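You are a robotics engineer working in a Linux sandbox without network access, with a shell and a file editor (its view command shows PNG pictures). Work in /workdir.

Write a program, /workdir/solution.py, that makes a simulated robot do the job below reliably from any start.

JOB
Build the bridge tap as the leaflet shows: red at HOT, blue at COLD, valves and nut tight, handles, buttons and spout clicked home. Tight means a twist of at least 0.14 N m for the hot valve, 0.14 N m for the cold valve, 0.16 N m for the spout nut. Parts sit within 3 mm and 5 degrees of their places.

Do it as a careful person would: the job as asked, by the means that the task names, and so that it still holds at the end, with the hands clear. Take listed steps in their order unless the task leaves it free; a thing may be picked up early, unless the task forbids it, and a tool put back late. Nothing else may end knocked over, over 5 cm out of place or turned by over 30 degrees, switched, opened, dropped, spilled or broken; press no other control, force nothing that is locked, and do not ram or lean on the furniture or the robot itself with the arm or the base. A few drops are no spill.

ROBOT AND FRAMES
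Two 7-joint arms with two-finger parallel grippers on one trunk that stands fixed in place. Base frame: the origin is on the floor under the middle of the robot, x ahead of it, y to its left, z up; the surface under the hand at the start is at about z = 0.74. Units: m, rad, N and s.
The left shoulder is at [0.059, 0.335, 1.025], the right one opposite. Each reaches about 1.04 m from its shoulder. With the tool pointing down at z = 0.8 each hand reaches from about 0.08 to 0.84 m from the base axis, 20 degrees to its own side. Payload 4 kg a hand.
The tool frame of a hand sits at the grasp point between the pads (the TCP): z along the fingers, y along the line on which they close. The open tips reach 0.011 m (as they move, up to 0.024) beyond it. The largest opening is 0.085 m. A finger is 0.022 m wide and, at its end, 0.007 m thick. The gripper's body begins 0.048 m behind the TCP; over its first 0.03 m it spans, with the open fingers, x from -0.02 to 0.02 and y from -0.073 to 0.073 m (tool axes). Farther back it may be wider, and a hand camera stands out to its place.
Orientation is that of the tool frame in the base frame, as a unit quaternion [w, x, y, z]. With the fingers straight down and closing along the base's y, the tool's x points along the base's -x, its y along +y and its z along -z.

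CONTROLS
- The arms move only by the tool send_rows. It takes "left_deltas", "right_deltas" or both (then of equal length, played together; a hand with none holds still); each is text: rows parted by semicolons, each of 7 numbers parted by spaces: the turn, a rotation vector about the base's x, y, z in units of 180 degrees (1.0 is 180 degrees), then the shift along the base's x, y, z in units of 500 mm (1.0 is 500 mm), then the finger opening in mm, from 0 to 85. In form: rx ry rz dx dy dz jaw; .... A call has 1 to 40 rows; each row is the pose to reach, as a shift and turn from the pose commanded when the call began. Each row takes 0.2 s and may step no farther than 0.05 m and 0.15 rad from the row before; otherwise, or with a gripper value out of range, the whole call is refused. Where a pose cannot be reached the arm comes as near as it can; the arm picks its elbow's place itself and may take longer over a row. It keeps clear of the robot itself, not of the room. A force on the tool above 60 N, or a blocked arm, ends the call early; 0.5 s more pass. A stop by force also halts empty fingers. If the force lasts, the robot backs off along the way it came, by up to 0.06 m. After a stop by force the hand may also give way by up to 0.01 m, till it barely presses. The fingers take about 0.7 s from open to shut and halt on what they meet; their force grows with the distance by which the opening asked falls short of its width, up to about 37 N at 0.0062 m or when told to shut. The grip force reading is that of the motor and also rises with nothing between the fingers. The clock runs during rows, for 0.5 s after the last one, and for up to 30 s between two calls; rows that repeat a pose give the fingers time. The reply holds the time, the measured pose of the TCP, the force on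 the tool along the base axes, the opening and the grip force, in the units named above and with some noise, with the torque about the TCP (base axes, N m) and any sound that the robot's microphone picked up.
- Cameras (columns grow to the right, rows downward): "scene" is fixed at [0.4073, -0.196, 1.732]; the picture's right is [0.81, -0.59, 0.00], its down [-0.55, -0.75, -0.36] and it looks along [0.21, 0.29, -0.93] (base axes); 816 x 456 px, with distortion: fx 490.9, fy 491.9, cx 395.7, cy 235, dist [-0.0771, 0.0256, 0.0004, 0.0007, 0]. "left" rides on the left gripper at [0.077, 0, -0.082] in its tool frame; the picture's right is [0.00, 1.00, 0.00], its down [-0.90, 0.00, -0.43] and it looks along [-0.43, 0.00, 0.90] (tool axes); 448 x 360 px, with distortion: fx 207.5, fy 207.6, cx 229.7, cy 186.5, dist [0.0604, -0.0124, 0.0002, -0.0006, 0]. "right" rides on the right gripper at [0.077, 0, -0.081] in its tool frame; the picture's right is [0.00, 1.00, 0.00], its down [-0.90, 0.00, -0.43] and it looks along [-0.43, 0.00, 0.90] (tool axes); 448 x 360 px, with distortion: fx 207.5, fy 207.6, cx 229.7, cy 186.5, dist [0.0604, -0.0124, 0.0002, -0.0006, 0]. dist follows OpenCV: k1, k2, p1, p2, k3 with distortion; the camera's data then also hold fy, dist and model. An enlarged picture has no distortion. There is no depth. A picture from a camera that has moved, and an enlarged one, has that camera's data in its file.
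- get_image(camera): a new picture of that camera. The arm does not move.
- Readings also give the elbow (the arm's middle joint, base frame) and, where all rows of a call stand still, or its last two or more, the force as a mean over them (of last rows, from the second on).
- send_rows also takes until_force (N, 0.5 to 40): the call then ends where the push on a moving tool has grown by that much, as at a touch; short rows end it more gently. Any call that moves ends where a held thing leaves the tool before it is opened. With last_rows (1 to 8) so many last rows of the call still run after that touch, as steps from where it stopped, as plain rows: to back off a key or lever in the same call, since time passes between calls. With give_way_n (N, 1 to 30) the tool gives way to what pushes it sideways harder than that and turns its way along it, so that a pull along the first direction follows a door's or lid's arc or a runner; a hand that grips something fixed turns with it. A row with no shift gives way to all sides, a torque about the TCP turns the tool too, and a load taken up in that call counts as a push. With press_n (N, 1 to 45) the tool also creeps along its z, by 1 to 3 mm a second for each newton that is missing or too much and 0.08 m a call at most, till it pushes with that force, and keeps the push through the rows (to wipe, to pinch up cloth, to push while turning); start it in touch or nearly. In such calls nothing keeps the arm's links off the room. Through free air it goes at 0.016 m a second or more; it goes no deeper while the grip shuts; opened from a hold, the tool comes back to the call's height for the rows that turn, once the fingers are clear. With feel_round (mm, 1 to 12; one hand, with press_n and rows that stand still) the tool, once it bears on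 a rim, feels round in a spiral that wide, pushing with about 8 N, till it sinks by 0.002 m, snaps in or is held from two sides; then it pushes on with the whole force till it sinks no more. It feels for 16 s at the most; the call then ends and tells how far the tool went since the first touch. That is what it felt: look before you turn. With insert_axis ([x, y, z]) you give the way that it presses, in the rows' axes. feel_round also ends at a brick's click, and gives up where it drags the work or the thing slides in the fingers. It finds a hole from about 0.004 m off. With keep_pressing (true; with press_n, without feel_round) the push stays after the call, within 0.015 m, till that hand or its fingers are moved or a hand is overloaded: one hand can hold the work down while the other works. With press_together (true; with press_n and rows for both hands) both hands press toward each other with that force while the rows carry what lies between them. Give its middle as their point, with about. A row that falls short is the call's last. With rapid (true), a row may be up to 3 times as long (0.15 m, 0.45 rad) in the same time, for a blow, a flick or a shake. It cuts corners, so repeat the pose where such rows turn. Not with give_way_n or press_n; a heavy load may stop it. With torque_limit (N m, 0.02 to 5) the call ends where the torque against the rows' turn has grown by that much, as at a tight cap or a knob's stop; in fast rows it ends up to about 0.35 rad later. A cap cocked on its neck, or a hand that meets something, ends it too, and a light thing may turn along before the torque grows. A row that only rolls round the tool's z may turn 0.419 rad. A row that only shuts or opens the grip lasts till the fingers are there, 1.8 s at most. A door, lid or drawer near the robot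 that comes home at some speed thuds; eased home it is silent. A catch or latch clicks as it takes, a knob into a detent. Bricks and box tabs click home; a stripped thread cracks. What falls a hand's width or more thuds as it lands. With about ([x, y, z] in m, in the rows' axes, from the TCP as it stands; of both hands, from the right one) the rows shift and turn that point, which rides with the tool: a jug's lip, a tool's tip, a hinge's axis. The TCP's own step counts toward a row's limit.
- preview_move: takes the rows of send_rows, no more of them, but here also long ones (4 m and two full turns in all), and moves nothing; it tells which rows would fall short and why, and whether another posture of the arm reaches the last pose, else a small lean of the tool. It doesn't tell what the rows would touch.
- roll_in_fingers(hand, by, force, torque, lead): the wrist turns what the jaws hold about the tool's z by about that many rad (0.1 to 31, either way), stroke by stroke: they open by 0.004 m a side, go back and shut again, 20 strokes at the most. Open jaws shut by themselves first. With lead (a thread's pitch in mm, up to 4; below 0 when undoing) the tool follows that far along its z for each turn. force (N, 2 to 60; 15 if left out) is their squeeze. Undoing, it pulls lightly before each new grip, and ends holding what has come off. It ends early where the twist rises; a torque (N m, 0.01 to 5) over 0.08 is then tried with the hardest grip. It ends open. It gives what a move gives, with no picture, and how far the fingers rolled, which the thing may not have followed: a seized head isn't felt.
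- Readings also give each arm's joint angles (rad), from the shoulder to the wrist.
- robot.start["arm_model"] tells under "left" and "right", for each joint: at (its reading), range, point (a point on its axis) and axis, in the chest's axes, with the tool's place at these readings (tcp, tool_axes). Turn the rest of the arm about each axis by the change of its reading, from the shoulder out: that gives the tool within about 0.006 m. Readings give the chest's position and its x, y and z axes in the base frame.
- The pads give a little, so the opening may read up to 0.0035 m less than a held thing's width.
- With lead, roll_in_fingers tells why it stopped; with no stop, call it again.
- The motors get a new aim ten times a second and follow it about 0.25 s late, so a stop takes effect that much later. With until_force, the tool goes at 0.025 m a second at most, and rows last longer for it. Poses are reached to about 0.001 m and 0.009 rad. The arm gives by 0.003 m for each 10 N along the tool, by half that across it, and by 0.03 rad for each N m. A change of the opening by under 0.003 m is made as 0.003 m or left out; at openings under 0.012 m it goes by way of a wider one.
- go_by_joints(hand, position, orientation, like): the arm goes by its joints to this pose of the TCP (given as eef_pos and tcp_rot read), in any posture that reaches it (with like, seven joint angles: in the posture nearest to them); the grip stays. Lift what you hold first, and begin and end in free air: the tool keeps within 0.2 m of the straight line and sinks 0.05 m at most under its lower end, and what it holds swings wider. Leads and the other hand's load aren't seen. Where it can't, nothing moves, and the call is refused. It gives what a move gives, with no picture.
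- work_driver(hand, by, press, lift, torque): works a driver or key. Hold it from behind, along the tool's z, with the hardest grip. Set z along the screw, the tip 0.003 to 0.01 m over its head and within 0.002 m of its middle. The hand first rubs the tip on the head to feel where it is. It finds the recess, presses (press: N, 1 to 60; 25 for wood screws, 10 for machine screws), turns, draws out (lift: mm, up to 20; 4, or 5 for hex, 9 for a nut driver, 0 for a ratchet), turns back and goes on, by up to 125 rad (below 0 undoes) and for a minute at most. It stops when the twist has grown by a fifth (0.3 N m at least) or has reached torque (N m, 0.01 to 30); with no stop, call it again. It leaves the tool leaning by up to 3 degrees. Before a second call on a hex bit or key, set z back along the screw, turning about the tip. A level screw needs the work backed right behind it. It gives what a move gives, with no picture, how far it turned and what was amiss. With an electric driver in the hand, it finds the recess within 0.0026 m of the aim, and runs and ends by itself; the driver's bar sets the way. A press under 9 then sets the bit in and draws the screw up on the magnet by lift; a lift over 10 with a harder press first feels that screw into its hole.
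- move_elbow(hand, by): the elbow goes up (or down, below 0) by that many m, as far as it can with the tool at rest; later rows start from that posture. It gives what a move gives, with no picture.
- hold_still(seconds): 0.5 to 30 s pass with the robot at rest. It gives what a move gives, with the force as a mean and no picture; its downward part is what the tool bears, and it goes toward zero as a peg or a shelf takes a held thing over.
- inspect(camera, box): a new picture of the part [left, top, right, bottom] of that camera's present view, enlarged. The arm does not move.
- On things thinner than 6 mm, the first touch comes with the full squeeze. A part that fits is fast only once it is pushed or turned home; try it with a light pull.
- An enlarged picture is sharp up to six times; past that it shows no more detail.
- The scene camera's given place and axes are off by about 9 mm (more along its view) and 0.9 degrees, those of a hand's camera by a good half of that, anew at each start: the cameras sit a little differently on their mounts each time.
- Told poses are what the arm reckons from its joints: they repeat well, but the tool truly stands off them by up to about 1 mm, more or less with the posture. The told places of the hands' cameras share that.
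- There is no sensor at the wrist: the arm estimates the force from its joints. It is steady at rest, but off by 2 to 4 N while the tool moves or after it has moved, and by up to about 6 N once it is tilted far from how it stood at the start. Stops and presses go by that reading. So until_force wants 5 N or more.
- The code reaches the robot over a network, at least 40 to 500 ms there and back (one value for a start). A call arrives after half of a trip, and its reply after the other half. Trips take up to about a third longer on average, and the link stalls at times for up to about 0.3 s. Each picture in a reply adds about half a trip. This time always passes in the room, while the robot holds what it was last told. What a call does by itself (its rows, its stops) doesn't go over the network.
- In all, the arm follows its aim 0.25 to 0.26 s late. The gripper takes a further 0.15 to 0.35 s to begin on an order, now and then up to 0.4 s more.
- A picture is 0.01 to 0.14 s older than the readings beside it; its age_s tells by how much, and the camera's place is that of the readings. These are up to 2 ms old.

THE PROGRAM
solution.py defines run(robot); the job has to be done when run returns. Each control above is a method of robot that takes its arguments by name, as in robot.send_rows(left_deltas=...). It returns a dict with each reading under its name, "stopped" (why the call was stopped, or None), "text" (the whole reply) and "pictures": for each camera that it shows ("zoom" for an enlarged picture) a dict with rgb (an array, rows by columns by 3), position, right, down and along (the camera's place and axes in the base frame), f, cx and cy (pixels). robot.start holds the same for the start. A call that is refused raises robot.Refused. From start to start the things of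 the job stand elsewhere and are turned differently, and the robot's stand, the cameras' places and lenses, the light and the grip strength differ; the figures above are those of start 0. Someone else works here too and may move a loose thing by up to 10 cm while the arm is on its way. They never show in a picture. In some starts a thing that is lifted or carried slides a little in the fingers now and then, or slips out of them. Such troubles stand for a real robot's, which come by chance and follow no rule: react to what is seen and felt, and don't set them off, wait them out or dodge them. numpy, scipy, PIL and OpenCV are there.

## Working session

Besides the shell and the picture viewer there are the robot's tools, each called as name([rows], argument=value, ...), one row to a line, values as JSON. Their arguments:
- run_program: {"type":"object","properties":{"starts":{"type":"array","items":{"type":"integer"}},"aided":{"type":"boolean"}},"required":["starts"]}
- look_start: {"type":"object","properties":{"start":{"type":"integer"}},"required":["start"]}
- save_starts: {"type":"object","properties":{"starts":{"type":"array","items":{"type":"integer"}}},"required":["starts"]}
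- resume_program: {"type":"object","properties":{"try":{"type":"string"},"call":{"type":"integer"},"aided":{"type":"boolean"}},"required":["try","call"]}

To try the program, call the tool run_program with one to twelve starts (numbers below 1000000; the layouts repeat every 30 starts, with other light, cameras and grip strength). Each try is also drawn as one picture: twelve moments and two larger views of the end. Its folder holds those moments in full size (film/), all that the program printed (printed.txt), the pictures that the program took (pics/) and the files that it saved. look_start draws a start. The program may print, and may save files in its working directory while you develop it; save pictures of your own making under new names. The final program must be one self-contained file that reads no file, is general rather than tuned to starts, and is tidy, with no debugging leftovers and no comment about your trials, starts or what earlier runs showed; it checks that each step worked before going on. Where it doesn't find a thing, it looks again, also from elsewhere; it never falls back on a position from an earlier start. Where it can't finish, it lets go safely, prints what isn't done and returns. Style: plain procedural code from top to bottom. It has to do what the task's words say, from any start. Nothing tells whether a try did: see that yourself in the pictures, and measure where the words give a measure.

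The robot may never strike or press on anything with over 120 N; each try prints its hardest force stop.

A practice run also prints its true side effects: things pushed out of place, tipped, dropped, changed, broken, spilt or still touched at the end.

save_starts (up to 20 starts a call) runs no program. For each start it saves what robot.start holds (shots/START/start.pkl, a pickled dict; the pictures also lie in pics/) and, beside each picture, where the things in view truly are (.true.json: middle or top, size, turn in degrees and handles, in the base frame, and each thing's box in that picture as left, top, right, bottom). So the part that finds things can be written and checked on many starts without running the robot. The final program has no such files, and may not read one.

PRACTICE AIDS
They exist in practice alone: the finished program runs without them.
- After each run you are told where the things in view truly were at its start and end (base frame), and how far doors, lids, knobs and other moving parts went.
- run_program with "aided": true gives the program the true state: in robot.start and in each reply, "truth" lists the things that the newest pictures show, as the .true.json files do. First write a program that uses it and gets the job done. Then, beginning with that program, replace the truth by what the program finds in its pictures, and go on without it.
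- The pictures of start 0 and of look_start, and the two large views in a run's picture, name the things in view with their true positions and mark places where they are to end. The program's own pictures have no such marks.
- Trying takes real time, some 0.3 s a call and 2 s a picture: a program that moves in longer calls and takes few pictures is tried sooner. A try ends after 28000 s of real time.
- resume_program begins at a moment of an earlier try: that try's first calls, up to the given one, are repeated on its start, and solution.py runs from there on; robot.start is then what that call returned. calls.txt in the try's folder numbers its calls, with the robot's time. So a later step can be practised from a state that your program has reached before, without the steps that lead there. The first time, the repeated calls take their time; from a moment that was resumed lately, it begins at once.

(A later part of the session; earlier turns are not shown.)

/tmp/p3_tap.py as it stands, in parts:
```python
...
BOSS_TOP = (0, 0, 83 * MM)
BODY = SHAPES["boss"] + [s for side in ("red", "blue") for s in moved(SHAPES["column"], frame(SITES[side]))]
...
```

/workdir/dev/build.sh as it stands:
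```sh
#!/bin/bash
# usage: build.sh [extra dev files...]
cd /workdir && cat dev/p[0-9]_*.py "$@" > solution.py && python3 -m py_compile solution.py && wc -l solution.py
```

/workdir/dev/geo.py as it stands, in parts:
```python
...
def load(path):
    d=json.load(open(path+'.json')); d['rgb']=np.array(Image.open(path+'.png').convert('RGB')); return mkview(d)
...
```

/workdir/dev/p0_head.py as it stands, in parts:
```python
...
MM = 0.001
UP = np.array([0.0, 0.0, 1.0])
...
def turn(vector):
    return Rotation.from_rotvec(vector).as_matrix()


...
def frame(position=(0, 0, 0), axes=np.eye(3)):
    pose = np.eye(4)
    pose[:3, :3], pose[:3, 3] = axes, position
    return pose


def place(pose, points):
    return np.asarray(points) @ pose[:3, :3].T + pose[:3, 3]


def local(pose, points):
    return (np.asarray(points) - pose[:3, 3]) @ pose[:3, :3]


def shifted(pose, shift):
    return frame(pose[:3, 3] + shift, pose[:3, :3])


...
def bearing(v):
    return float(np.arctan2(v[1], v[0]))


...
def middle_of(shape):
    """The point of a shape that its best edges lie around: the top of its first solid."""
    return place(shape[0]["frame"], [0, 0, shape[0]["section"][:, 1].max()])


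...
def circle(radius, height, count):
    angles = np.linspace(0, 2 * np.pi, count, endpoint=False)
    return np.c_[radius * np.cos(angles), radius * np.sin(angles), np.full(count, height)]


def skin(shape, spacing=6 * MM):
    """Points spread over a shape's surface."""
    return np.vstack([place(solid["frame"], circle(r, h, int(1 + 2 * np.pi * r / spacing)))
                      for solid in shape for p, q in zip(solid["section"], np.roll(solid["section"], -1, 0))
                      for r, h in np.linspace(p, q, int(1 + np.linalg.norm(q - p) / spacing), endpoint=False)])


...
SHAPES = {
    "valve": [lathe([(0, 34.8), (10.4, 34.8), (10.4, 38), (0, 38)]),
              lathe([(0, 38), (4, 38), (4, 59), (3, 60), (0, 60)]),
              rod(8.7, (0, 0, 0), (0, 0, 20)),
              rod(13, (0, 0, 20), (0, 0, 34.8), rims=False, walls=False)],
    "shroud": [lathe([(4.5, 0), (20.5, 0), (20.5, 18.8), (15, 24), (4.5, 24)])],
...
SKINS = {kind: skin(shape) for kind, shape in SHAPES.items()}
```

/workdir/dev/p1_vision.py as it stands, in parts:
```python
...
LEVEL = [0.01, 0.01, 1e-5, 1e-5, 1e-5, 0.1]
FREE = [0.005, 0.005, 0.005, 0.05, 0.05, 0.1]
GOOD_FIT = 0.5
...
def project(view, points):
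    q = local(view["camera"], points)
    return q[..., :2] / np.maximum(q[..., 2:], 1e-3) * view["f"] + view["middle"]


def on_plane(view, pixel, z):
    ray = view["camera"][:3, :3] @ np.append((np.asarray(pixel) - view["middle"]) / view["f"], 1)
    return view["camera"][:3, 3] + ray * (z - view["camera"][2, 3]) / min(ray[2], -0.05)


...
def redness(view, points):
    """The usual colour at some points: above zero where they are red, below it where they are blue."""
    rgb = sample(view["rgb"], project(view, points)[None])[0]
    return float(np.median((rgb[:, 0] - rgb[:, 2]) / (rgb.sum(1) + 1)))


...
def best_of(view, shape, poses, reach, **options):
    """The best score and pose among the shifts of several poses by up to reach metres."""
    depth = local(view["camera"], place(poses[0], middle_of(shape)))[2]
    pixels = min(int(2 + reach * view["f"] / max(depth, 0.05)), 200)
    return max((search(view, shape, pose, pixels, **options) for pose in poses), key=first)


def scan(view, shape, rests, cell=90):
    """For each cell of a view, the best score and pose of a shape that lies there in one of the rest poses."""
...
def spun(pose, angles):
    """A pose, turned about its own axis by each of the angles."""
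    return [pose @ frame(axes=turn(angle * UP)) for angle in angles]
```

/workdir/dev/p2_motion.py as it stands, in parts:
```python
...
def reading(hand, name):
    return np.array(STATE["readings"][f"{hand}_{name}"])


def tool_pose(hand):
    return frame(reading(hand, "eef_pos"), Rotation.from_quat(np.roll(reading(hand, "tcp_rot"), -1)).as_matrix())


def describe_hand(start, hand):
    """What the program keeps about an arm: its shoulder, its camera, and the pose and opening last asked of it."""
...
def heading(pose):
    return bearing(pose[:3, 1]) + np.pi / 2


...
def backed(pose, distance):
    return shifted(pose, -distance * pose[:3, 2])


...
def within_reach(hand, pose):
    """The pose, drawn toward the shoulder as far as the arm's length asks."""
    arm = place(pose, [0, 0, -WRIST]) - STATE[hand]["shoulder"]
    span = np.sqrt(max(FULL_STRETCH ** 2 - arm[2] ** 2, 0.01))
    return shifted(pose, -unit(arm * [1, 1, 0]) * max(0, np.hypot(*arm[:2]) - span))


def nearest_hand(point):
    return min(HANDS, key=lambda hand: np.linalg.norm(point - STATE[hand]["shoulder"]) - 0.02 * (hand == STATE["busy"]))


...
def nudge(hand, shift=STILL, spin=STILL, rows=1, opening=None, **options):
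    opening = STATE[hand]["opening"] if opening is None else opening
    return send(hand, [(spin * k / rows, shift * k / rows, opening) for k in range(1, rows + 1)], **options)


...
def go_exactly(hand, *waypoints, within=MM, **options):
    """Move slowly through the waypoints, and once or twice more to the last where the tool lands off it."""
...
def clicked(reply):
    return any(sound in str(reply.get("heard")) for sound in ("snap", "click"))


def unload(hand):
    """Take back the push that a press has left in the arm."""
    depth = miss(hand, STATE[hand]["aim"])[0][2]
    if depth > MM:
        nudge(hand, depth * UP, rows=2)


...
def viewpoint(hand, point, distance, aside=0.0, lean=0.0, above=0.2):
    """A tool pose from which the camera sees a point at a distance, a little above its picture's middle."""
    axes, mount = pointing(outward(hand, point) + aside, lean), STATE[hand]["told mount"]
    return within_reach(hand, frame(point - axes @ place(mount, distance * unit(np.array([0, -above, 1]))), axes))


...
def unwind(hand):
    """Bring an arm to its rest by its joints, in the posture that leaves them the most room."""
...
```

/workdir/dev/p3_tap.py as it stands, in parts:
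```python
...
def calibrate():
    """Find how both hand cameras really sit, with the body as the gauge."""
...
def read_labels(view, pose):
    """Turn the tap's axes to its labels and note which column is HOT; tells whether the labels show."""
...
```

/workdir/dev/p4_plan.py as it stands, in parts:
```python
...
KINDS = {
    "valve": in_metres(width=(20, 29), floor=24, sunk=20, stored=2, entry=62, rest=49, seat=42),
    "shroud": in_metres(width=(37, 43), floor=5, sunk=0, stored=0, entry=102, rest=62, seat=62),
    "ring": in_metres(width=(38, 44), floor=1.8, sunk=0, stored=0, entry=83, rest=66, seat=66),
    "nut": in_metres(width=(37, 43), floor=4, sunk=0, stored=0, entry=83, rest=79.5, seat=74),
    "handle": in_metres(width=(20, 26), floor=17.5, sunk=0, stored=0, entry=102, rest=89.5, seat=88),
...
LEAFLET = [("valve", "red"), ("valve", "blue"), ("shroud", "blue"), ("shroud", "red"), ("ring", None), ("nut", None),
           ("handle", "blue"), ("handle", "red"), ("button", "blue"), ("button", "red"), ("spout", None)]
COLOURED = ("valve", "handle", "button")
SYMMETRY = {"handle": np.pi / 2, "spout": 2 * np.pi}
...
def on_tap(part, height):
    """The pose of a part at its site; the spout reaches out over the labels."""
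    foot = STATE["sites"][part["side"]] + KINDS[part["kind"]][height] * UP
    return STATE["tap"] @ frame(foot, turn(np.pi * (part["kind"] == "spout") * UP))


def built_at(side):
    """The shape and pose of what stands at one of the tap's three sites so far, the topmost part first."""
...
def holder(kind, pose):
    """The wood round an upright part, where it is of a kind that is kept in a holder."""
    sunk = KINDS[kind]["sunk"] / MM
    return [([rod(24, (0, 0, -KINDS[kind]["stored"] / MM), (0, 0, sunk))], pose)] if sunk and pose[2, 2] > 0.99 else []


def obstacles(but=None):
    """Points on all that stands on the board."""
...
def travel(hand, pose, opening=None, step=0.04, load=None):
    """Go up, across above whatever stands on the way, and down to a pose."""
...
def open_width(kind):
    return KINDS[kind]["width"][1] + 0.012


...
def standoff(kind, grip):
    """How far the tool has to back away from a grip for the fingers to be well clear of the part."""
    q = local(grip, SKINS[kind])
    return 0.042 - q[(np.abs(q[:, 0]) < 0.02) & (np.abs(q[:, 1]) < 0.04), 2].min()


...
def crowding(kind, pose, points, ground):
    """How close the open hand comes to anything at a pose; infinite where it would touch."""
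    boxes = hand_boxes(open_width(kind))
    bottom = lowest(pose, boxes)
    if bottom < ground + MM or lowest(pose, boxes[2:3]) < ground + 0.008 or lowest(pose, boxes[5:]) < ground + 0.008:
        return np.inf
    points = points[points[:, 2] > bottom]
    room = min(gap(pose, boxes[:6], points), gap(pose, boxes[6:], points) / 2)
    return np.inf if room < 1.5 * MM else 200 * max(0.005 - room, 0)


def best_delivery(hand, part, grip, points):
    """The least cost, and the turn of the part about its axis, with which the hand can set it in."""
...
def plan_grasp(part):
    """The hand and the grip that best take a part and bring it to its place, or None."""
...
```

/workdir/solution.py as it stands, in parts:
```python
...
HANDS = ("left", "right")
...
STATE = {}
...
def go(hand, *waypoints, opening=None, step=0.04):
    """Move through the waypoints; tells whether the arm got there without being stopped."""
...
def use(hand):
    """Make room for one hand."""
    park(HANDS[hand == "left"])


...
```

```bash
cd /workdir; sed -i 's|gap(pose, boxes\[6:\], points) / 2)|gap(pose, boxes[6:], points) / 4)|' dev/p4_plan.py; python3 dev/t8.py | tail -3
cat > dev/p5_survey.py <<'E'


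# ---------------------------------------------------------------- finding things

# Where the hands look, in turn, until all is found: the middles of patches of the table within their reach.
PATCHES = [(0.69, 0.18), (0.69, -0.18), (0.56, -0.3), (0.56, 0.3), (0.55, 0), (0.78, 0), (0.72, 0.36), (0.72, -0.36)]


def overlook(point):
    """Bring the nearer hand high over a point; gives the hand and four views of the patch round it."""
    hand = nearest_hand(point)
    use(hand)
    lean = np.interp(np.linalg.norm((point - STATE[hand]["shoulder"])[:2]), [0.45, 0.8], [0.25, 0.65])
    travel(hand, viewpoint(hand, point, 0.33, lean=lean, above=0.1), opening=0.085)
    return hand, [look(hand, point + [x, y, 0], 0.125) for x in (-0.085, 0.085) for y in (-0.1, 0.1)]


def hints(views, shape, rests, count):
    """The likeliest poses of a shape in several views, with their scores."""
    found = [best_of(view, shape, [pose], 0.004) for view in views for _, pose in scan(view, shape, rests)[:count]]
    return sorted(found, key=first, reverse=True)


def find_tap():
    """Find the body by its boss, its turn by its columns, and its sides by its labels."""
    for x, y in [(0.66, 0)] + PATCHES:
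        hand, views = overlook(np.array([x, y, TABLE + 0.06]))
        for _, pose in hints(views, SHAPES["boss"], [frame((0, 0, TABLE + 0.01))], 2)[:4]:
            view = look(hand, place(pose, BOSS_TOP), 0.13)
            poses = [p for height in np.arange(-0.02, 0.021, 0.01)
                     for p in spun(shifted(pose, height * UP), np.arange(0, np.pi, 0.035))]
            quality, pose, _ = fit(view, BODY, best_of(view, BODY, poses, 0.02)[1], FREE)
            if quality > GOOD_FIT and read_labels(view, frame(pose[:3, 3], turn(bearing(pose[:3, 0]) * UP))):
                return True
    return False


def colour_of(view, kind, pose):
    if kind in COLOURED:
        return "red" if redness(view, place(pose, circle(0.008, middle_of(SHAPES[kind])[2], 24))) > 0.05 else "blue"
    return None


def suits(part, kind, colour):
    return part["kind"] == kind and (kind not in COLOURED or part["side"] == colour)


def stored_pose(kind):
    return frame((0, 0, STATE["tap"][2, 3] + KINDS[kind]["stored"]))


def identify(view, point):
    """The quality, kind and pose of the upright part that best explains what a view shows at a point."""
    results = []
    for kind, rest in ((kind, stored_pose(kind)) for kind in KINDS):
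        shape = SHAPES[kind][:2]
        middle = place(rest, middle_of(shape))
        pose = shifted(rest, on_plane(view, project(view, point), middle[2]) - middle)
        quality, pose = measure(view, shape, [pose], 0.016, holder(kind, pose))
        results.append((quality, kind, pose))
    return max(results, key=first)


def find_turn(kind, pose, others=()):
    """Go and look at a cross or a spout whose axis is known; gives the quality and its whole pose."""
    reach = np.linalg.norm(SKINS[kind][:, :2], axis=1).max()
    centre = place(pose, SKINS[kind].mean(0) * UP)
    hand = nearest_hand(centre)
    use(hand)
    travel(hand, viewpoint(hand, centre, 0.13 + 1.6 * reach, lean=0.2 + 5 * reach), opening=0.085)
    view = look(hand, centre, 1.1 * reach + 0.012)
    return measure(view, SHAPES[kind], spun(pose, np.arange(0, SYMMETRY[kind], 0.04)), 0.01, others)


def survey(point):
    """Note every part still unaccounted for that stands upright in a patch."""
    hand, views = overlook(point)
    wanted = [part for part in STATE["parts"] if part["pose"] is None]
    found = [(score, place(pose, middle_of(SHAPES[kind]))) for kind in {part["kind"] for part in wanted}
             for score, pose in hints(views, SHAPES[kind][:2], [stored_pose(kind)], 3)]
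    examined = [place(part["pose"], middle_of(SHAPES[part["kind"]])) for part in STATE["parts"] if part["pose"] is not None]
    sightings = []
    for score, middle in sorted(found, key=first, reverse=True):
        beside_tap = np.any(np.abs(local(STATE["tap"], middle)[:2]) > (0.06, 0.125))
        if score > 0.36 and beside_tap and all(np.linalg.norm((middle - other)[:2]) > 0.024 for other in examined):
            examined.append(middle)
            view = look(hand, middle, 0.04)
            quality, kind, pose = identify(view, middle)
            sightings.append((quality, kind, colour_of(view, kind, pose), pose))
    for quality, kind, colour, pose in sorted(sightings, key=first, reverse=True):
        takers = [part for part in wanted if part["pose"] is None and suits(part, kind, colour)]
        taken = any(part["pose"] is not None and np.linalg.norm(part["pose"][:2, 3] - pose[:2, 3]) < 0.02 for part in STATE["parts"])
        if quality > GOOD_FIT and takers and not taken:
            takers[0]["pose"] = pose
            STATE["fixtures"] += [place(at, skin(wood)) for wood, at in holder(kind, pose)]
    for part in wanted:
        if part["pose"] is not None and part["kind"] in SYMMETRY:
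            quality, pose = find_turn(part["kind"], part["pose"], holder(part["kind"], part["pose"]))
            part["pose"] = pose if quality > 0.4 else None


def find_parts():
    for x, y in PATCHES:
        if any(part["pose"] is None for part in STATE["parts"]):
            survey(np.array([x, y, STATE["tap"][2, 3] + 0.02]))
E
cat > dev/p6_steps.py <<'E'


# ---------------------------------------------------------------- taking and setting in

def holding(hand, kind):
    low, high = KINDS[kind]["width"]
    return low < reading(hand, "grip_width") < high


def small_turns(kind, reach):
    return np.arange(-reach, reach + 0.01, 0.04) if kind in SYMMETRY else [0]


def middle_seen(kind):
    """The point of a part to look at from the fingers."""
    return np.array([0, 0, KINDS[kind]["floor"] + 0.004])


def close_look(hand, part):
    """Measure a loose part from near by; tells whether it is there."""
    kind, pose = part["kind"], part["pose"]
    view = look(hand, place(pose, middle_seen(kind)), 0.045)
    quality, pose = measure(view, SHAPES[kind], spun(pose, small_turns(kind, 0.2)), 0.015, holder(kind, pose))
    if quality > GOOD_FIT:
        part["pose"] = pose
    return quality > GOOD_FIT


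def grasp(hand, part, grip):
    """Come up to a part along the tool's axis, measure it, and close the fingers on it."""
    kind = part["kind"]
    away = standoff(kind, grip)
    use(hand)
    travel(hand, within_reach(hand, backed(part["pose"] @ grip, away)), open_width(kind))
    if not close_look(hand, part):
        return False
    pose = part["pose"] @ grip
    if not go_exactly(hand, backed(pose, away - 0.012), pose):
        go(hand, backed(pose, away))
        return False
    nudge(hand, opening=0)
    part["held"] = np.linalg.inv(tool_pose(hand)) @ part["pose"]
    part["held"][1, 3] = 0
    return holding(hand, kind)


def sight_site(hand, part, carried):
    """Measure where the part's site stands, as this hand sees it past the part; tells whether it shows."""
    shape, pose = built_at(part["side"])
    view = look(hand, place(pose, middle_of(shape)), 0.04)
    others = [(SHAPES[part["kind"]], carried)]
    quality, found, _ = fit(view, shape, best_of(view, shape, [pose], 0.012, others=others)[1], LEVEL, others)
    if quality > 0.4:
        STATE["tap"] = shifted(STATE["tap"], found[:3, 3] - pose[:3, 3])
    return quality > 0.4


def sight_held(hand, part):
    """Measure how the part sits in the fingers; tells whether it is still there."""
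    kind = part["kind"]
    if not holding(hand, kind):
        return False
    view = look(hand, place(tool_pose(hand) @ part["held"], middle_seen(kind)), 0.036)
    tool = view["fingers"][0]
    expected = tool @ part["held"]
    pose = best_of(view, SHAPES[kind], spun(expected, small_turns(kind, 0.16)), 0.008, level=False)[1]
    quality, pose, _ = fit(view, SHAPES[kind], pose, [0.002, 0.002, 0.002, 0.1, 0.1, 0.1], prior=expected)
    if quality > GOOD_FIT:
        part["held"] = np.linalg.inv(tool) @ pose
    return quality > GOOD_FIT


def hover_pose(part, spin, height):
    return spun(shifted(on_tap(part, "entry"), height * UP), [spin])[0] @ np.linalg.inv(part["held"])


def foot_height(hand, part):
    return (tool_pose(hand) @ part["held"])[2, 3] - STATE["tap"][2, 3]


def set_in(hand, part):
    """Carry the held part to its site and lower it until it rests there."""
    sizes = KINDS[part["kind"]]
    spin = best_delivery(hand, part, np.linalg.inv(part["held"]), obstacles(part))[1]
    near = hover_pose(part, spin, 0.025)
    travel(hand, within_reach(hand, shifted(near, turn(heading(near) * UP) @ [-0.045, 0, 0])), step=0.035, load=part)
    if not sight_held(hand, part) or not sight_site(hand, part, tool_pose(hand) @ part["held"]):
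        return False
    go(hand, hover_pose(part, spin, 0.012), hover_pose(part, spin, 0.008), step=0.025)
    if not sight_held(hand, part) or not go_exactly(hand, hover_pose(part, spin, 0.003), within=0.7 * MM):
        return False
    low_enough = min(sizes["rest"] + 0.003, (sizes["rest"] + sizes["entry"]) / 2)
    rows = int(6 + (sizes["entry"] - sizes["rest"]) / 0.003)
    part["clicked"] = press(hand, 8, rows)
    if foot_height(hand, part) > low_enough:
        reply = nudge(hand, rows=5, press_n=10, insert_axis=[0, 0, -1], feel_round=3)
        part["clicked"] = clicked(reply) or press(hand, 8, rows)
    return foot_height(hand, part) < low_enough


def let_go(hand, part):
    """Open the fingers and draw them back along the tool's axis."""
    unload(hand)
    nudge(hand, opening=open_width(part["kind"]))
    go(hand, backed(STATE[hand]["aim"], standoff(part["kind"], np.linalg.inv(part["held"]))), step=0.025)


def sight_placed(part, height):
    """Look at a part on the tap; gives its pose where it stands upright at its site at about that height."""
    kind, expected = part["kind"], on_tap(part, height)
    hand = nearest_hand(expected[:3, 3])
    use(hand)
    reach = np.linalg.norm(SKINS[kind][:, :2], axis=1).max()
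    centre = place(expected, SKINS[kind].mean(0))
    travel(hand, viewpoint(hand, centre, 0.14 + reach, lean=3 * reach))
    sight_site(hand, part, expected)
    view = look(hand, centre, 0.6 * reach + 0.025)
    poses = [pose for rise in np.arange(-0.009, 0.0091, 0.0015)
             for pose in spun(shifted(on_tap(part, height), rise * UP), small_turns(kind, 0.28))]
    others = [built_at(part["side"])]
    pose = best_of(view, SHAPES[kind], poses, 0, others=others)[1]
    quality, pose, _ = fit(view, SHAPES[kind], pose, [0.0001, 0.0001, 0.005, 0.001, 0.001, 0.1], others)
    return pose if quality > GOOD_FIT else None
E
cat > dev/hooks.py <<'E'


# ================================================================ DEV ONLY
import pickle, time, traceback, inspect as _inspect
np.set_printoptions(suppress=True, linewidth=200, precision=4)
LOG = []
TRUTH = {}
_act, _look, _fit, _measure, _identify = act, look, fit, measure, identify
def callers(skip=2):
    return [f.name for f in traceback.extract_stack()[:-skip] if f.filename == __file__ or "solution" in f.filename]
def act(control, **arguments):
    reply = _act(control, **arguments)
    STATE["calls"] = STATE.get("calls", 0) + 1
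    seen = {}
    for t in reply.get("truth", None) or []:
        seen.setdefault(t["name"], []).append(t)
    TRUTH.update(seen)
    extra = {k: v for k, v in reply.items() if not k.startswith(("left", "right", "chest", "stopped in")) and k not in ("text", "pictures", "truth", "clock") and v is not None}
    if extra and control not in ("inspect", "get_image"):
        print("   !", STATE["calls"], reply.get("clock"), callers()[-3:], str(extra)[:200])
    LOG.append(dict(n=STATE["calls"], control=control, arguments=arguments, truth=reply.get("truth"), tag=callers(),
                    reply={k: v for k, v in reply.items() if k not in ("pictures", "truth", "text")},
                    aims={h: STATE[h]["aim"].copy() for h in HANDS}))
    return reply
def look(hand, point, radius):
    view = _look(hand, point, radius)
    LOG[-1].update(hand=hand, point=np.array(point), mount=np.array(STATE[hand]["mount"]), fingers=view["fingers"], told=view["told"],
                   tap=STATE["tap"].copy(), fits=[], parts=[dict(p) for p in STATE["parts"]])
    view["n"] = STATE["calls"]
    return view
def kind_of(shape):
    return next((k for k, s in SHAPES.items() if s[0] is shape[0]), "site")
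def note(tag, view, kind, quality, pose):
    LOG[view["n"] - 1]["fits"].append((tag, kind, quality, pose))
    print("  %-12s #%d %.0fs %-6s q %.2f" % (tag, view["n"], STATE["readings"].get("clock", 0), kind, quality), (pose[:3, 3] * 1e3).round(1), "tilt", np.degrees(pose[:2, 2]).round(1),
          "up %.2f yaw %.1f" % (pose[2, 2], np.degrees(bearing(pose[:3, 0]))), nearest_true(kind, pose))
NAMES = {"shroud": "valve shroud", "ring": "bearing ring", "nut": "spout nut", "spout": "swivel spout", "site": "tap body", "boss": "tap body"}
def nearest_true(kind, pose):
    ts = [t for n, l in TRUTH.items() for t in l if n == NAMES.get(kind) or (kind not in NAMES and n.endswith(kind))]
    if not ts: return ""
    t = min(ts, key=lambda t: np.linalg.norm(np.array(t["centre"][:2]) - pose[:2, 3]))
    return "| true %s foot %s yaw %s tilt %s" % (t["centre"], t["foot_top_z"][0], t["yaw"], t["tilt"])
def fit(view, shape, pose, spread, others=(), prior=None):
    r = _fit(view, shape, pose, spread, others, prior)
    c = callers()[-1]
    if c not in ("_measure", "measure", "measure_body"): note(c, view, kind_of(shape), r[0], r[1])
    return r
def measure(view, shape, poses, reach, others=()):
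    r = _measure(view, shape, poses, reach, others)
    c = callers()[-1]
    if c == "identify": STATE.setdefault("ids", []).append("%s %.2f" % (kind_of(shape), r[0]))
    else: note(c, view, kind_of(shape), *r)
    return r
def identify(view, point):
    STATE["ids"] = []
    r = _identify(view, point)
    note("identify", view, r[1], r[0], r[2]); print("       ", STATE["ids"], colour_of(view, r[1], r[2]))
    return r
def brief(hand, tag=""):
    r = STATE["readings"]
    print(tag, "#%d" % STATE["calls"], r.get("clock"), hand, r[hand + "_eef_pos"], "F", r[hand + "_force"], "T", r[hand + "_wrist_torque"], "w", r[hand + "_grip_width"], "q", np.round(r[hand + "_joint angles"], 2))
def true(*names):
    print("      truth", [(t["name"], t["centre"], t["foot_top_z"], t["yaw"], t["tilt"]) for n in names for t in TRUTH.get(n, [])])
_press = press
def press(hand, force, rows=5):
    r = _press(hand, force, rows)
    held = [p for p in STATE["parts"] if "held" in p and not p["fitted"]]
    brief(hand, "  press %d %s foot %s" % (force, r, ["%.1f" % (foot_height(hand, p) / MM) for p in held[-1:]]))
    return r
def dump():
    pickle.dump(dict(log=LOG, state={k: v for k, v in STATE.items() if k not in ("robot", "readings")}), open("log.pkl", "wb"))
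def checkpoint(name):
    print("CHECKPOINT", name, STATE["calls"])
    pickle.dump({k: v for k, v in STATE.items() if k != "robot"}, open("state_%s.pkl" % name, "wb"))
def restore(robot, path):
    STATE.clear(); STATE.update(pickle.load(open(path, "rb"))); STATE["robot"] = robot; STATE["readings"].update(robot.start); STATE["calls"] = 0
E
cat > dev/x3.py <<'E'
def begin(robot):
    STATE.clear()
    STATE.update(robot=robot, readings=dict(robot.start), busy=None, fixtures=[], tap=frame((0, 0, TABLE)),
                 parts=[{"kind": kind, "side": side, "pose": None, "fitted": False} for kind, side in LEAFLET])
    for hand in HANDS:
        STATE[hand] = describe_hand(robot.start, hand)
def run(robot):
    try:
        begin(robot)
        for hand in HANDS:
            unwind(hand)
        print("tap", find_tap(), STATE["tap"][:3, 3], STATE["sites"])
        print(calibrate(), [STATE[h]["mount"] * 1e3 for h in HANDS], STATE["tap"][:3, 3], bearing(STATE["tap"][:3, 0]))
        find_parts()
        print([(p["kind"], p["side"], None if p["pose"] is None else p["pose"][:3, 3].round(4).tolist()) for p in STATE["parts"]])
        checkpoint("survey")
        for part in STATE["parts"][4:6]:
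            hand, grip = plan_grasp(part)
            if not grasp(hand, part, grip): return print("no grasp")
            go(hand, shifted(STATE[hand]["aim"], 0.04 * UP), step=0.02)
            if not set_in(hand, part): return print("not in")
            let_go(hand, part)
            part["pose"] = on_tap(part, "rest")
            sight_placed(part, "rest")
            part["fitted"] = part["kind"] == "ring"
        checkpoint("nut")
    finally:
        dump()
E
dev/build.sh dev/hooks.py dev/x3.py
```

```text
button blue left lean 0.12 heading 0.26 twist 0.49 -> heading -0.52 twist 0.07 cost 0.09 standoff 0.026 [0.7139 0.1797 0.8001] [ 0.664  -0.0744  0.8936] 0.06s
button red left lean 0.06 heading -0.26 twist -0.05 -> heading -0.52 twist -0.12 cost 0.01 standoff 0.026 [0.7645 0.1801 0.7995] [0.6645 0.0753 0.893 ] 0.03s
spout None right lean 0.80 heading 0.26 twist -0.00 -> heading 1.83 twist 1.34 cost 0.36 standoff 0.056 [ 0.8101 -0.1316  0.8167] [ 0.6676 -0.0099  0.8777] 0.06s
1163 solution.py
```

run_program(starts=[6,7], aided=true)

```text
start 6: the program ran to its end; ended at 122 s after 95 calls; force stops 0; side effects: none; picture: runs/014_start6/film.png
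truly, at the start (base frame, m): valve shroud middle [0.595, 0.27, 0.763], turned -90.0 degrees; valve shroud middle [0.675, 0.27, 0.763], turned -90.0 degrees; bearing ring middle [0.755, 0.27, 0.755], turned -90.0 degrees; hot valve middle [0.66, 0.18, 0.783], turned -90.0 degrees; hot handle middle [0.595, -0.28, 0.764], turned -90.0 degrees; hot button middle [0.765, 0.18, 0.775], turned -90.0 degrees; cold valve middle [0.595, 0.18, 0.783], turned -90.0 degrees; cold handle middle [0.695, -0.28, 0.764], turned -70.0 degrees; cold button middle [0.715, 0.18, 0.775], turned -90.0 degrees; spout nut middle [0.57, -0.185, 0.759], turned -90.0 degrees; swivel spout middle [0.82, -0.074, 0.828], turned 180.0 degrees; tap body middle [0.665, 0.0, 0.792], turned -90.0 degrees; tap board middle [0.685, 0.0, 0.761], turned -90.0 degrees
truly, at the end (base frame, m): valve shroud middle [0.595, 0.27, 0.763], turned -90.0 degrees; valve shroud middle [0.688, 0.298, 0.763], turned -92.0 degrees; bearing ring middle [0.665, 0.0, 0.821], turned -120.0 degrees; hot valve middle [0.66, 0.18, 0.783], turned -90.0 degrees; hot handle middle [0.595, -0.28, 0.764], turned -90.0 degrees; hot button middle [0.765, 0.18, 0.775], turned -90.0 degrees; cold valve middle [0.595, 0.18, 0.783], turned -90.0 degrees; cold handle middle [0.695, -0.28, 0.764], turned -70.0 degrees; cold button middle [0.715, 0.18, 0.775], turned -90.0 degrees; spout nut middle [0.665, 0.0, 0.839], turned -75.0 degrees; swivel spout middle [0.82, -0.074, 0.828], turned 180.0 degrees; tap body middle [0.665, 0.0, 0.792], turned -90.0 degrees; tap board middle [0.685, 0.0, 0.761], turned -90.0 degrees; tap leaflet middle [1.012, 0.002, 0.873], turned -96.0 degrees
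[0.675, 0.2697, 0.751]), ('shroud', 'red', [0.5948, 0.2698, 0.751]), ('ring', None, [0.7551, 0.2694, 0.751]), ('nut', None, [0.5695, -0.1856, 0.7543]), ('handle', 'blue', [0.6944, -0.2799, 0.751]), ('handle', 'red', [0.5938, -0.2801, 0.751]), ('button', 'blue', [0.715, 0.1796, 0.7656]), ('button', 'red', [0.7649, 0.1793, 0.767]), ('spout', None, [0.8185, -0.1299, 0.7494])]
CHECKPOINT survey 57
  close_look   #60 81s ring   q 0.82 [754.8 269.5 751. ] tilt [ 0. -0.] up 1.00 yaw 0.0 | true [0.755, 0.27, 0.755] foot 0.751 yaw -90.0 tilt 0
  sight_held   #65 88s ring   q 0.78 [626.4  21.  859.8] tilt [-0.4  0.1] up 1.00 yaw -30.5 | true [0.626, 0.021, 0.863] foot 0.859 yaw -120.0 tilt 0
  sight_site   #66 88s boss   q 0.74 [664.8  -0.5 751. ] tilt [-0.  0.] up 1.00 yaw -0.2 | true [0.665, 0.0, 0.792] foot 0.751 yaw -90.0 tilt 0
  sight_held   #68 90s ring   q 0.82 [664.4  -0.6 842.3] tilt [-0. -0.] up 1.00 yaw -30.4 | true [0.665, 0.0, 0.846] foot 0.842 yaw -120.0 tilt 0
  press 8 False foot ['66.6'] #70 94.1 left [0.6647, -0.0002, 0.8413] F [-1.1, 0.4, 7.5] T [0.03, -0.04, 0.23] w 0.0422 q [ 0.5   1.13  0.02  0.61 -0.02  1.4   0.04]
  sight_site   #75 99s boss   q 0.64 [664.6  -0.4 751. ] tilt [-0. -0.] up 1.00 yaw -0.2 | true [0.665, 0.0, 0.792] foot 0.751 yaw -90.0 tilt 0
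  sight_placed #76 99s ring   q 0.41 [664.4  -0.6 815.4] tilt [-0.  0.] up 1.00 yaw -0.2 | true [0.665, 0.0, 0.821] foot 0.817 yaw -120.0 tilt 0
  close_look   #79 106s nut    q 0.90 [ 569.6 -185.2  752.2] tilt [ 0.1 -0.3] up 1.00 yaw -0.0 | true [0.57, -0.185, 0.759] foot 0.751 yaw -90.0 tilt 0
  sight_held   #84 112s nut    q 0.88 [624.8 -23.7 858.7] tilt [0.4 0.1] up 1.00 yaw 14.7 | true [0.625, -0.024, 0.866] foot 0.858 yaw -75.0 tilt 0
  sight_site   #85 112s site   q 0.75 [663.8  -0.1 751. ] tilt [ 0. -0.] up 1.00 yaw -0.2 | true [0.665, 0.0, 0.792] foot 0.751 yaw -90.0 tilt 0
  sight_held   #87 114s nut    q 0.89 [664.6   0.  842.4] tilt [ 0.1 -0.1] up 1.00 yaw 14.7 | true [0.665, 0.0, 0.85] foot 0.842 yaw -75.0 tilt 0
  press 8 False foot ['80.1'] #89 117.2 right [0.6646, 0.0003, 0.8587] F [-0.7, -1.8, 7.7] T [-0.03, 0.15, -0.06] w 0.0395 q [ 0.36  1.16 -0.59  0.6   0.53  1.47 -0.16]
  sight_site   #94 122s site   q 0.52 [663.9  -0.2 751. ] tilt [0. 0.] up 1.00 yaw -0.2 | true [0.665, 0.0, 0.792] foot 0.751 yaw -90.0 tilt 0
  sight_placed #95 122s nut    q 0.79 [664.2  -0.3 831.8] tilt [0. 0.] up 1.00 yaw -0.2 | true [0.665, 0.0, 0.839] foot 0.831 yaw -75.0 tilt 0
CHECKPOINT nut 95

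start 7: the program ran to its end; ended at 127 s after 95 calls; force stops 0; side effects: none; picture: runs/014_start7/film.png
truly, at the start (base frame, m): valve shroud middle [0.595, 0.27, 0.763], turned -90.0 degrees; valve shroud middle [0.675, 0.27, 0.763], turned -90.0 degrees; bearing ring middle [0.755, 0.27, 0.755], turned -90.0 degrees; hot valve middle [0.66, 0.18, 0.783], turned -90.0 degrees; hot handle middle [0.595, -0.28, 0.764], turned -90.0 degrees; hot button middle [0.765, 0.18, 0.775], turned -90.0 degrees; cold valve middle [0.595, 0.18, 0.783], turned -90.0 degrees; cold handle middle [0.695, -0.28, 0.764], turned -70.0 degrees; cold button middle [0.715, 0.18, 0.775], turned -90.0 degrees; spout nut middle [0.57, -0.185, 0.759], turned -90.0 degrees; swivel spout middle [0.82, -0.074, 0.828], turned 180.0 degrees; tap body middle [0.665, 0.0, 0.792], turned -90.0 degrees
truly, at the end (base frame, m): valve shroud middle [0.595, 0.27, 0.763], turned -90.0 degrees; valve shroud middle [0.675, 0.27, 0.763], turned -90.0 degrees; bearing ring middle [0.665, 0.0, 0.821], turned -120.0 degrees; hot valve middle [0.66, 0.18, 0.783], turned -90.0 degrees; hot handle middle [0.595, -0.28, 0.764], turned -90.0 degrees; hot button middle [0.765, 0.18, 0.775], turned -90.0 degrees; cold valve middle [0.595, 0.18, 0.783], turned -90.0 degrees; cold handle middle [0.695, -0.28, 0.764], turned -70.0 degrees; cold button middle [0.715, 0.18, 0.775], turned -90.0 degrees; spout nut middle [0.665, 0.0, 0.839], turned -75.0 degrees; swivel spout middle [0.82, -0.074, 0.828], turned 180.0 degrees; tap body middle [0.665, 0.0, 0.792], turned -90.0 degrees; tap board middle [0.685, 0.0, 0.761], turned -90.0 degrees; tap leaflet middle [0.98, 0.011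, 0.873], turned -92.0 degrees
 [0.675, 0.2695, 0.751]), ('shroud', 'red', [0.595, 0.2694, 0.751]), ('ring', None, [0.7549, 0.2694, 0.751]), ('nut', None, [0.5712, -0.1848, 0.7542]), ('handle', 'blue', [0.6949, -0.2803, 0.751]), ('handle', 'red', [0.5948, -0.2804, 0.751]), ('button', 'blue', [0.715, 0.1796, 0.767]), ('button', 'red', [0.765, 0.1797, 0.767]), ('spout', None, [0.8218, -0.1315, 0.7502])]
CHECKPOINT survey 57
  close_look   #60 84s ring   q 0.96 [755.3 270.3 751. ] tilt [-0.  0.] up 1.00 yaw -0.0 | true [0.755, 0.27, 0.755] foot 0.751 yaw -90.0 tilt 0
  sight_held   #65 92s ring   q 0.86 [625.6  22.7 858.9] tilt [-0.1  0. ] up 1.00 yaw -30.0 | true [0.625, 0.022, 0.863] foot 0.859 yaw -120.0 tilt 0
  sight_site   #66 92s boss   q 0.64 [665.1   0.4 751. ] tilt [0. 0.] up 1.00 yaw 0.1 | true [0.665, 0.0, 0.792] foot 0.751 yaw -90.0 tilt 0
  sight_held   #68 94s ring   q 0.87 [665.8   0.4 842.4] tilt [-0.1  0. ] up 1.00 yaw -30.0 | true [0.666, 0.0, 0.846] foot 0.842 yaw -120.0 tilt 0
  press 8 False foot ['66.0'] #70 98.3 left [0.6653, 0.0001, 0.8411] F [-3.0, 0.2, 7.8] T [0.02, 0.09, -0.03] w 0.0419 q [ 0.5   1.13 -0.    0.61  0.    1.4   0.03]
  sight_site   #75 104s boss   q 0.78 [665.1   0.3 751. ] tilt [ 0. -0.] up 1.00 yaw 0.1 | true [0.665, 0.0, 0.792] foot 0.751 yaw -90.0 tilt 0
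  sight_placed #76 104s ring   q 0.41 [665.1   0.8 808.3] tilt [-0. -0.] up 1.00 yaw 0.1 | true [0.665, 0.0, 0.821] foot 0.817 yaw -120.0 tilt 0
  close_look   #79 110s nut    q 0.87 [ 570.1 -184.8  752.9] tilt [-0.3  0.3] up 1.00 yaw 0.0 | true [0.57, -0.185, 0.759] foot 0.751 yaw -90.0 tilt 0
  sight_held   #84 116s nut    q 0.91 [625.4 -21.  858.6] tilt [0.4 0.1] up 1.00 yaw 15.0 | true [0.626, -0.022, 0.865] foot 0.857 yaw -75.0 tilt 1
  sight_site   #85 116s site   q 0.67 [664.6   0.3 751. ] tilt [-0. -0.] up 1.00 yaw 0.1 | true [0.665, 0.0, 0.792] foot 0.751 yaw -90.0 tilt 0
  sight_held   #87 119s nut    q 0.90 [664.6   0.  842. ] tilt [ 0.1 -0. ] up 1.00 yaw 15.0 | true [0.665, -0.001, 0.849] foot 0.841 yaw -75.0 tilt 0
  press 8 False foot ['80.5'] #89 122.0 right [0.665, -0.0003, 0.8589] F [-1.6, -0.2, 7.9] T [-0.12, 0.12, 0.16] w 0.0397 q [ 0.36  1.17 -0.59  0.58  0.54  1.48 -0.15]
  sight_site   #94 127s site   q 0.63 [664.7  -0.5 751. ] tilt [-0. -0.] up 1.00 yaw 0.1 | true [0.665, 0.0, 0.792] foot 0.751 yaw -90.0 tilt 0
  sight_placed #95 127s nut    q 0.82 [664.9  -0.4 832.9] tilt [-0.  0.] up 1.00 yaw 0.1 | true [0.665, 0.0, 0.839] foot 0.831 yaw -75.0 tilt 0
CHECKPOINT nut 95
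```

```bash
cd /workdir; ls; ls dev; wc -l dev/*.py; cat dev/build.sh
```

```text
__pycache__
dev
pics
runs
shots
solution.py
start0
build.sh
cal1.py
cal2.py
dims.py
dv.py
geo.py
hooks.py
lib0.py
mont.py
old
p0_head.py
p1_vision.py
p2_motion.py
p3_tap.py
p4_plan.py
p5_survey.py
p6_steps.py
refine.py
t1.py
t2.py
t3.py
t4.py
t5.py
t6.py
t7.py
t8.py
x1.py
x2.py
x3.py
   17 dev/cal1.py
   25 dev/cal2.py
   28 dev/dims.py
   30 dev/dv.py
   63 dev/geo.py
   76 dev/hooks.py
   49 dev/lib0.py
   11 dev/mont.py
  153 dev/p0_head.py
  228 dev/p1_vision.py
  211 dev/p2_motion.py
   77 dev/p3_tap.py
  162 dev/p4_plan.py
  105 dev/p5_survey.py
  123 dev/p6_steps.py
   40 dev/refine.py
   13 dev/t1.py
   19 dev/t2.py
   11 dev/t3.py
   12 dev/t4.py
    8 dev/t5.py
   20 dev/t6.py
   17 dev/t7.py
   16 dev/t8.py
   28 dev/x1.py
   87 dev/x2.py
   28 dev/x3.py
 1657 total
#!/bin/bash
# usage: build.sh [extra dev files...]
cd /workdir && cat dev/p[0-9]_*.py "$@" > solution.py && python3 -m py_compile solution.py && wc -l solution.py
```

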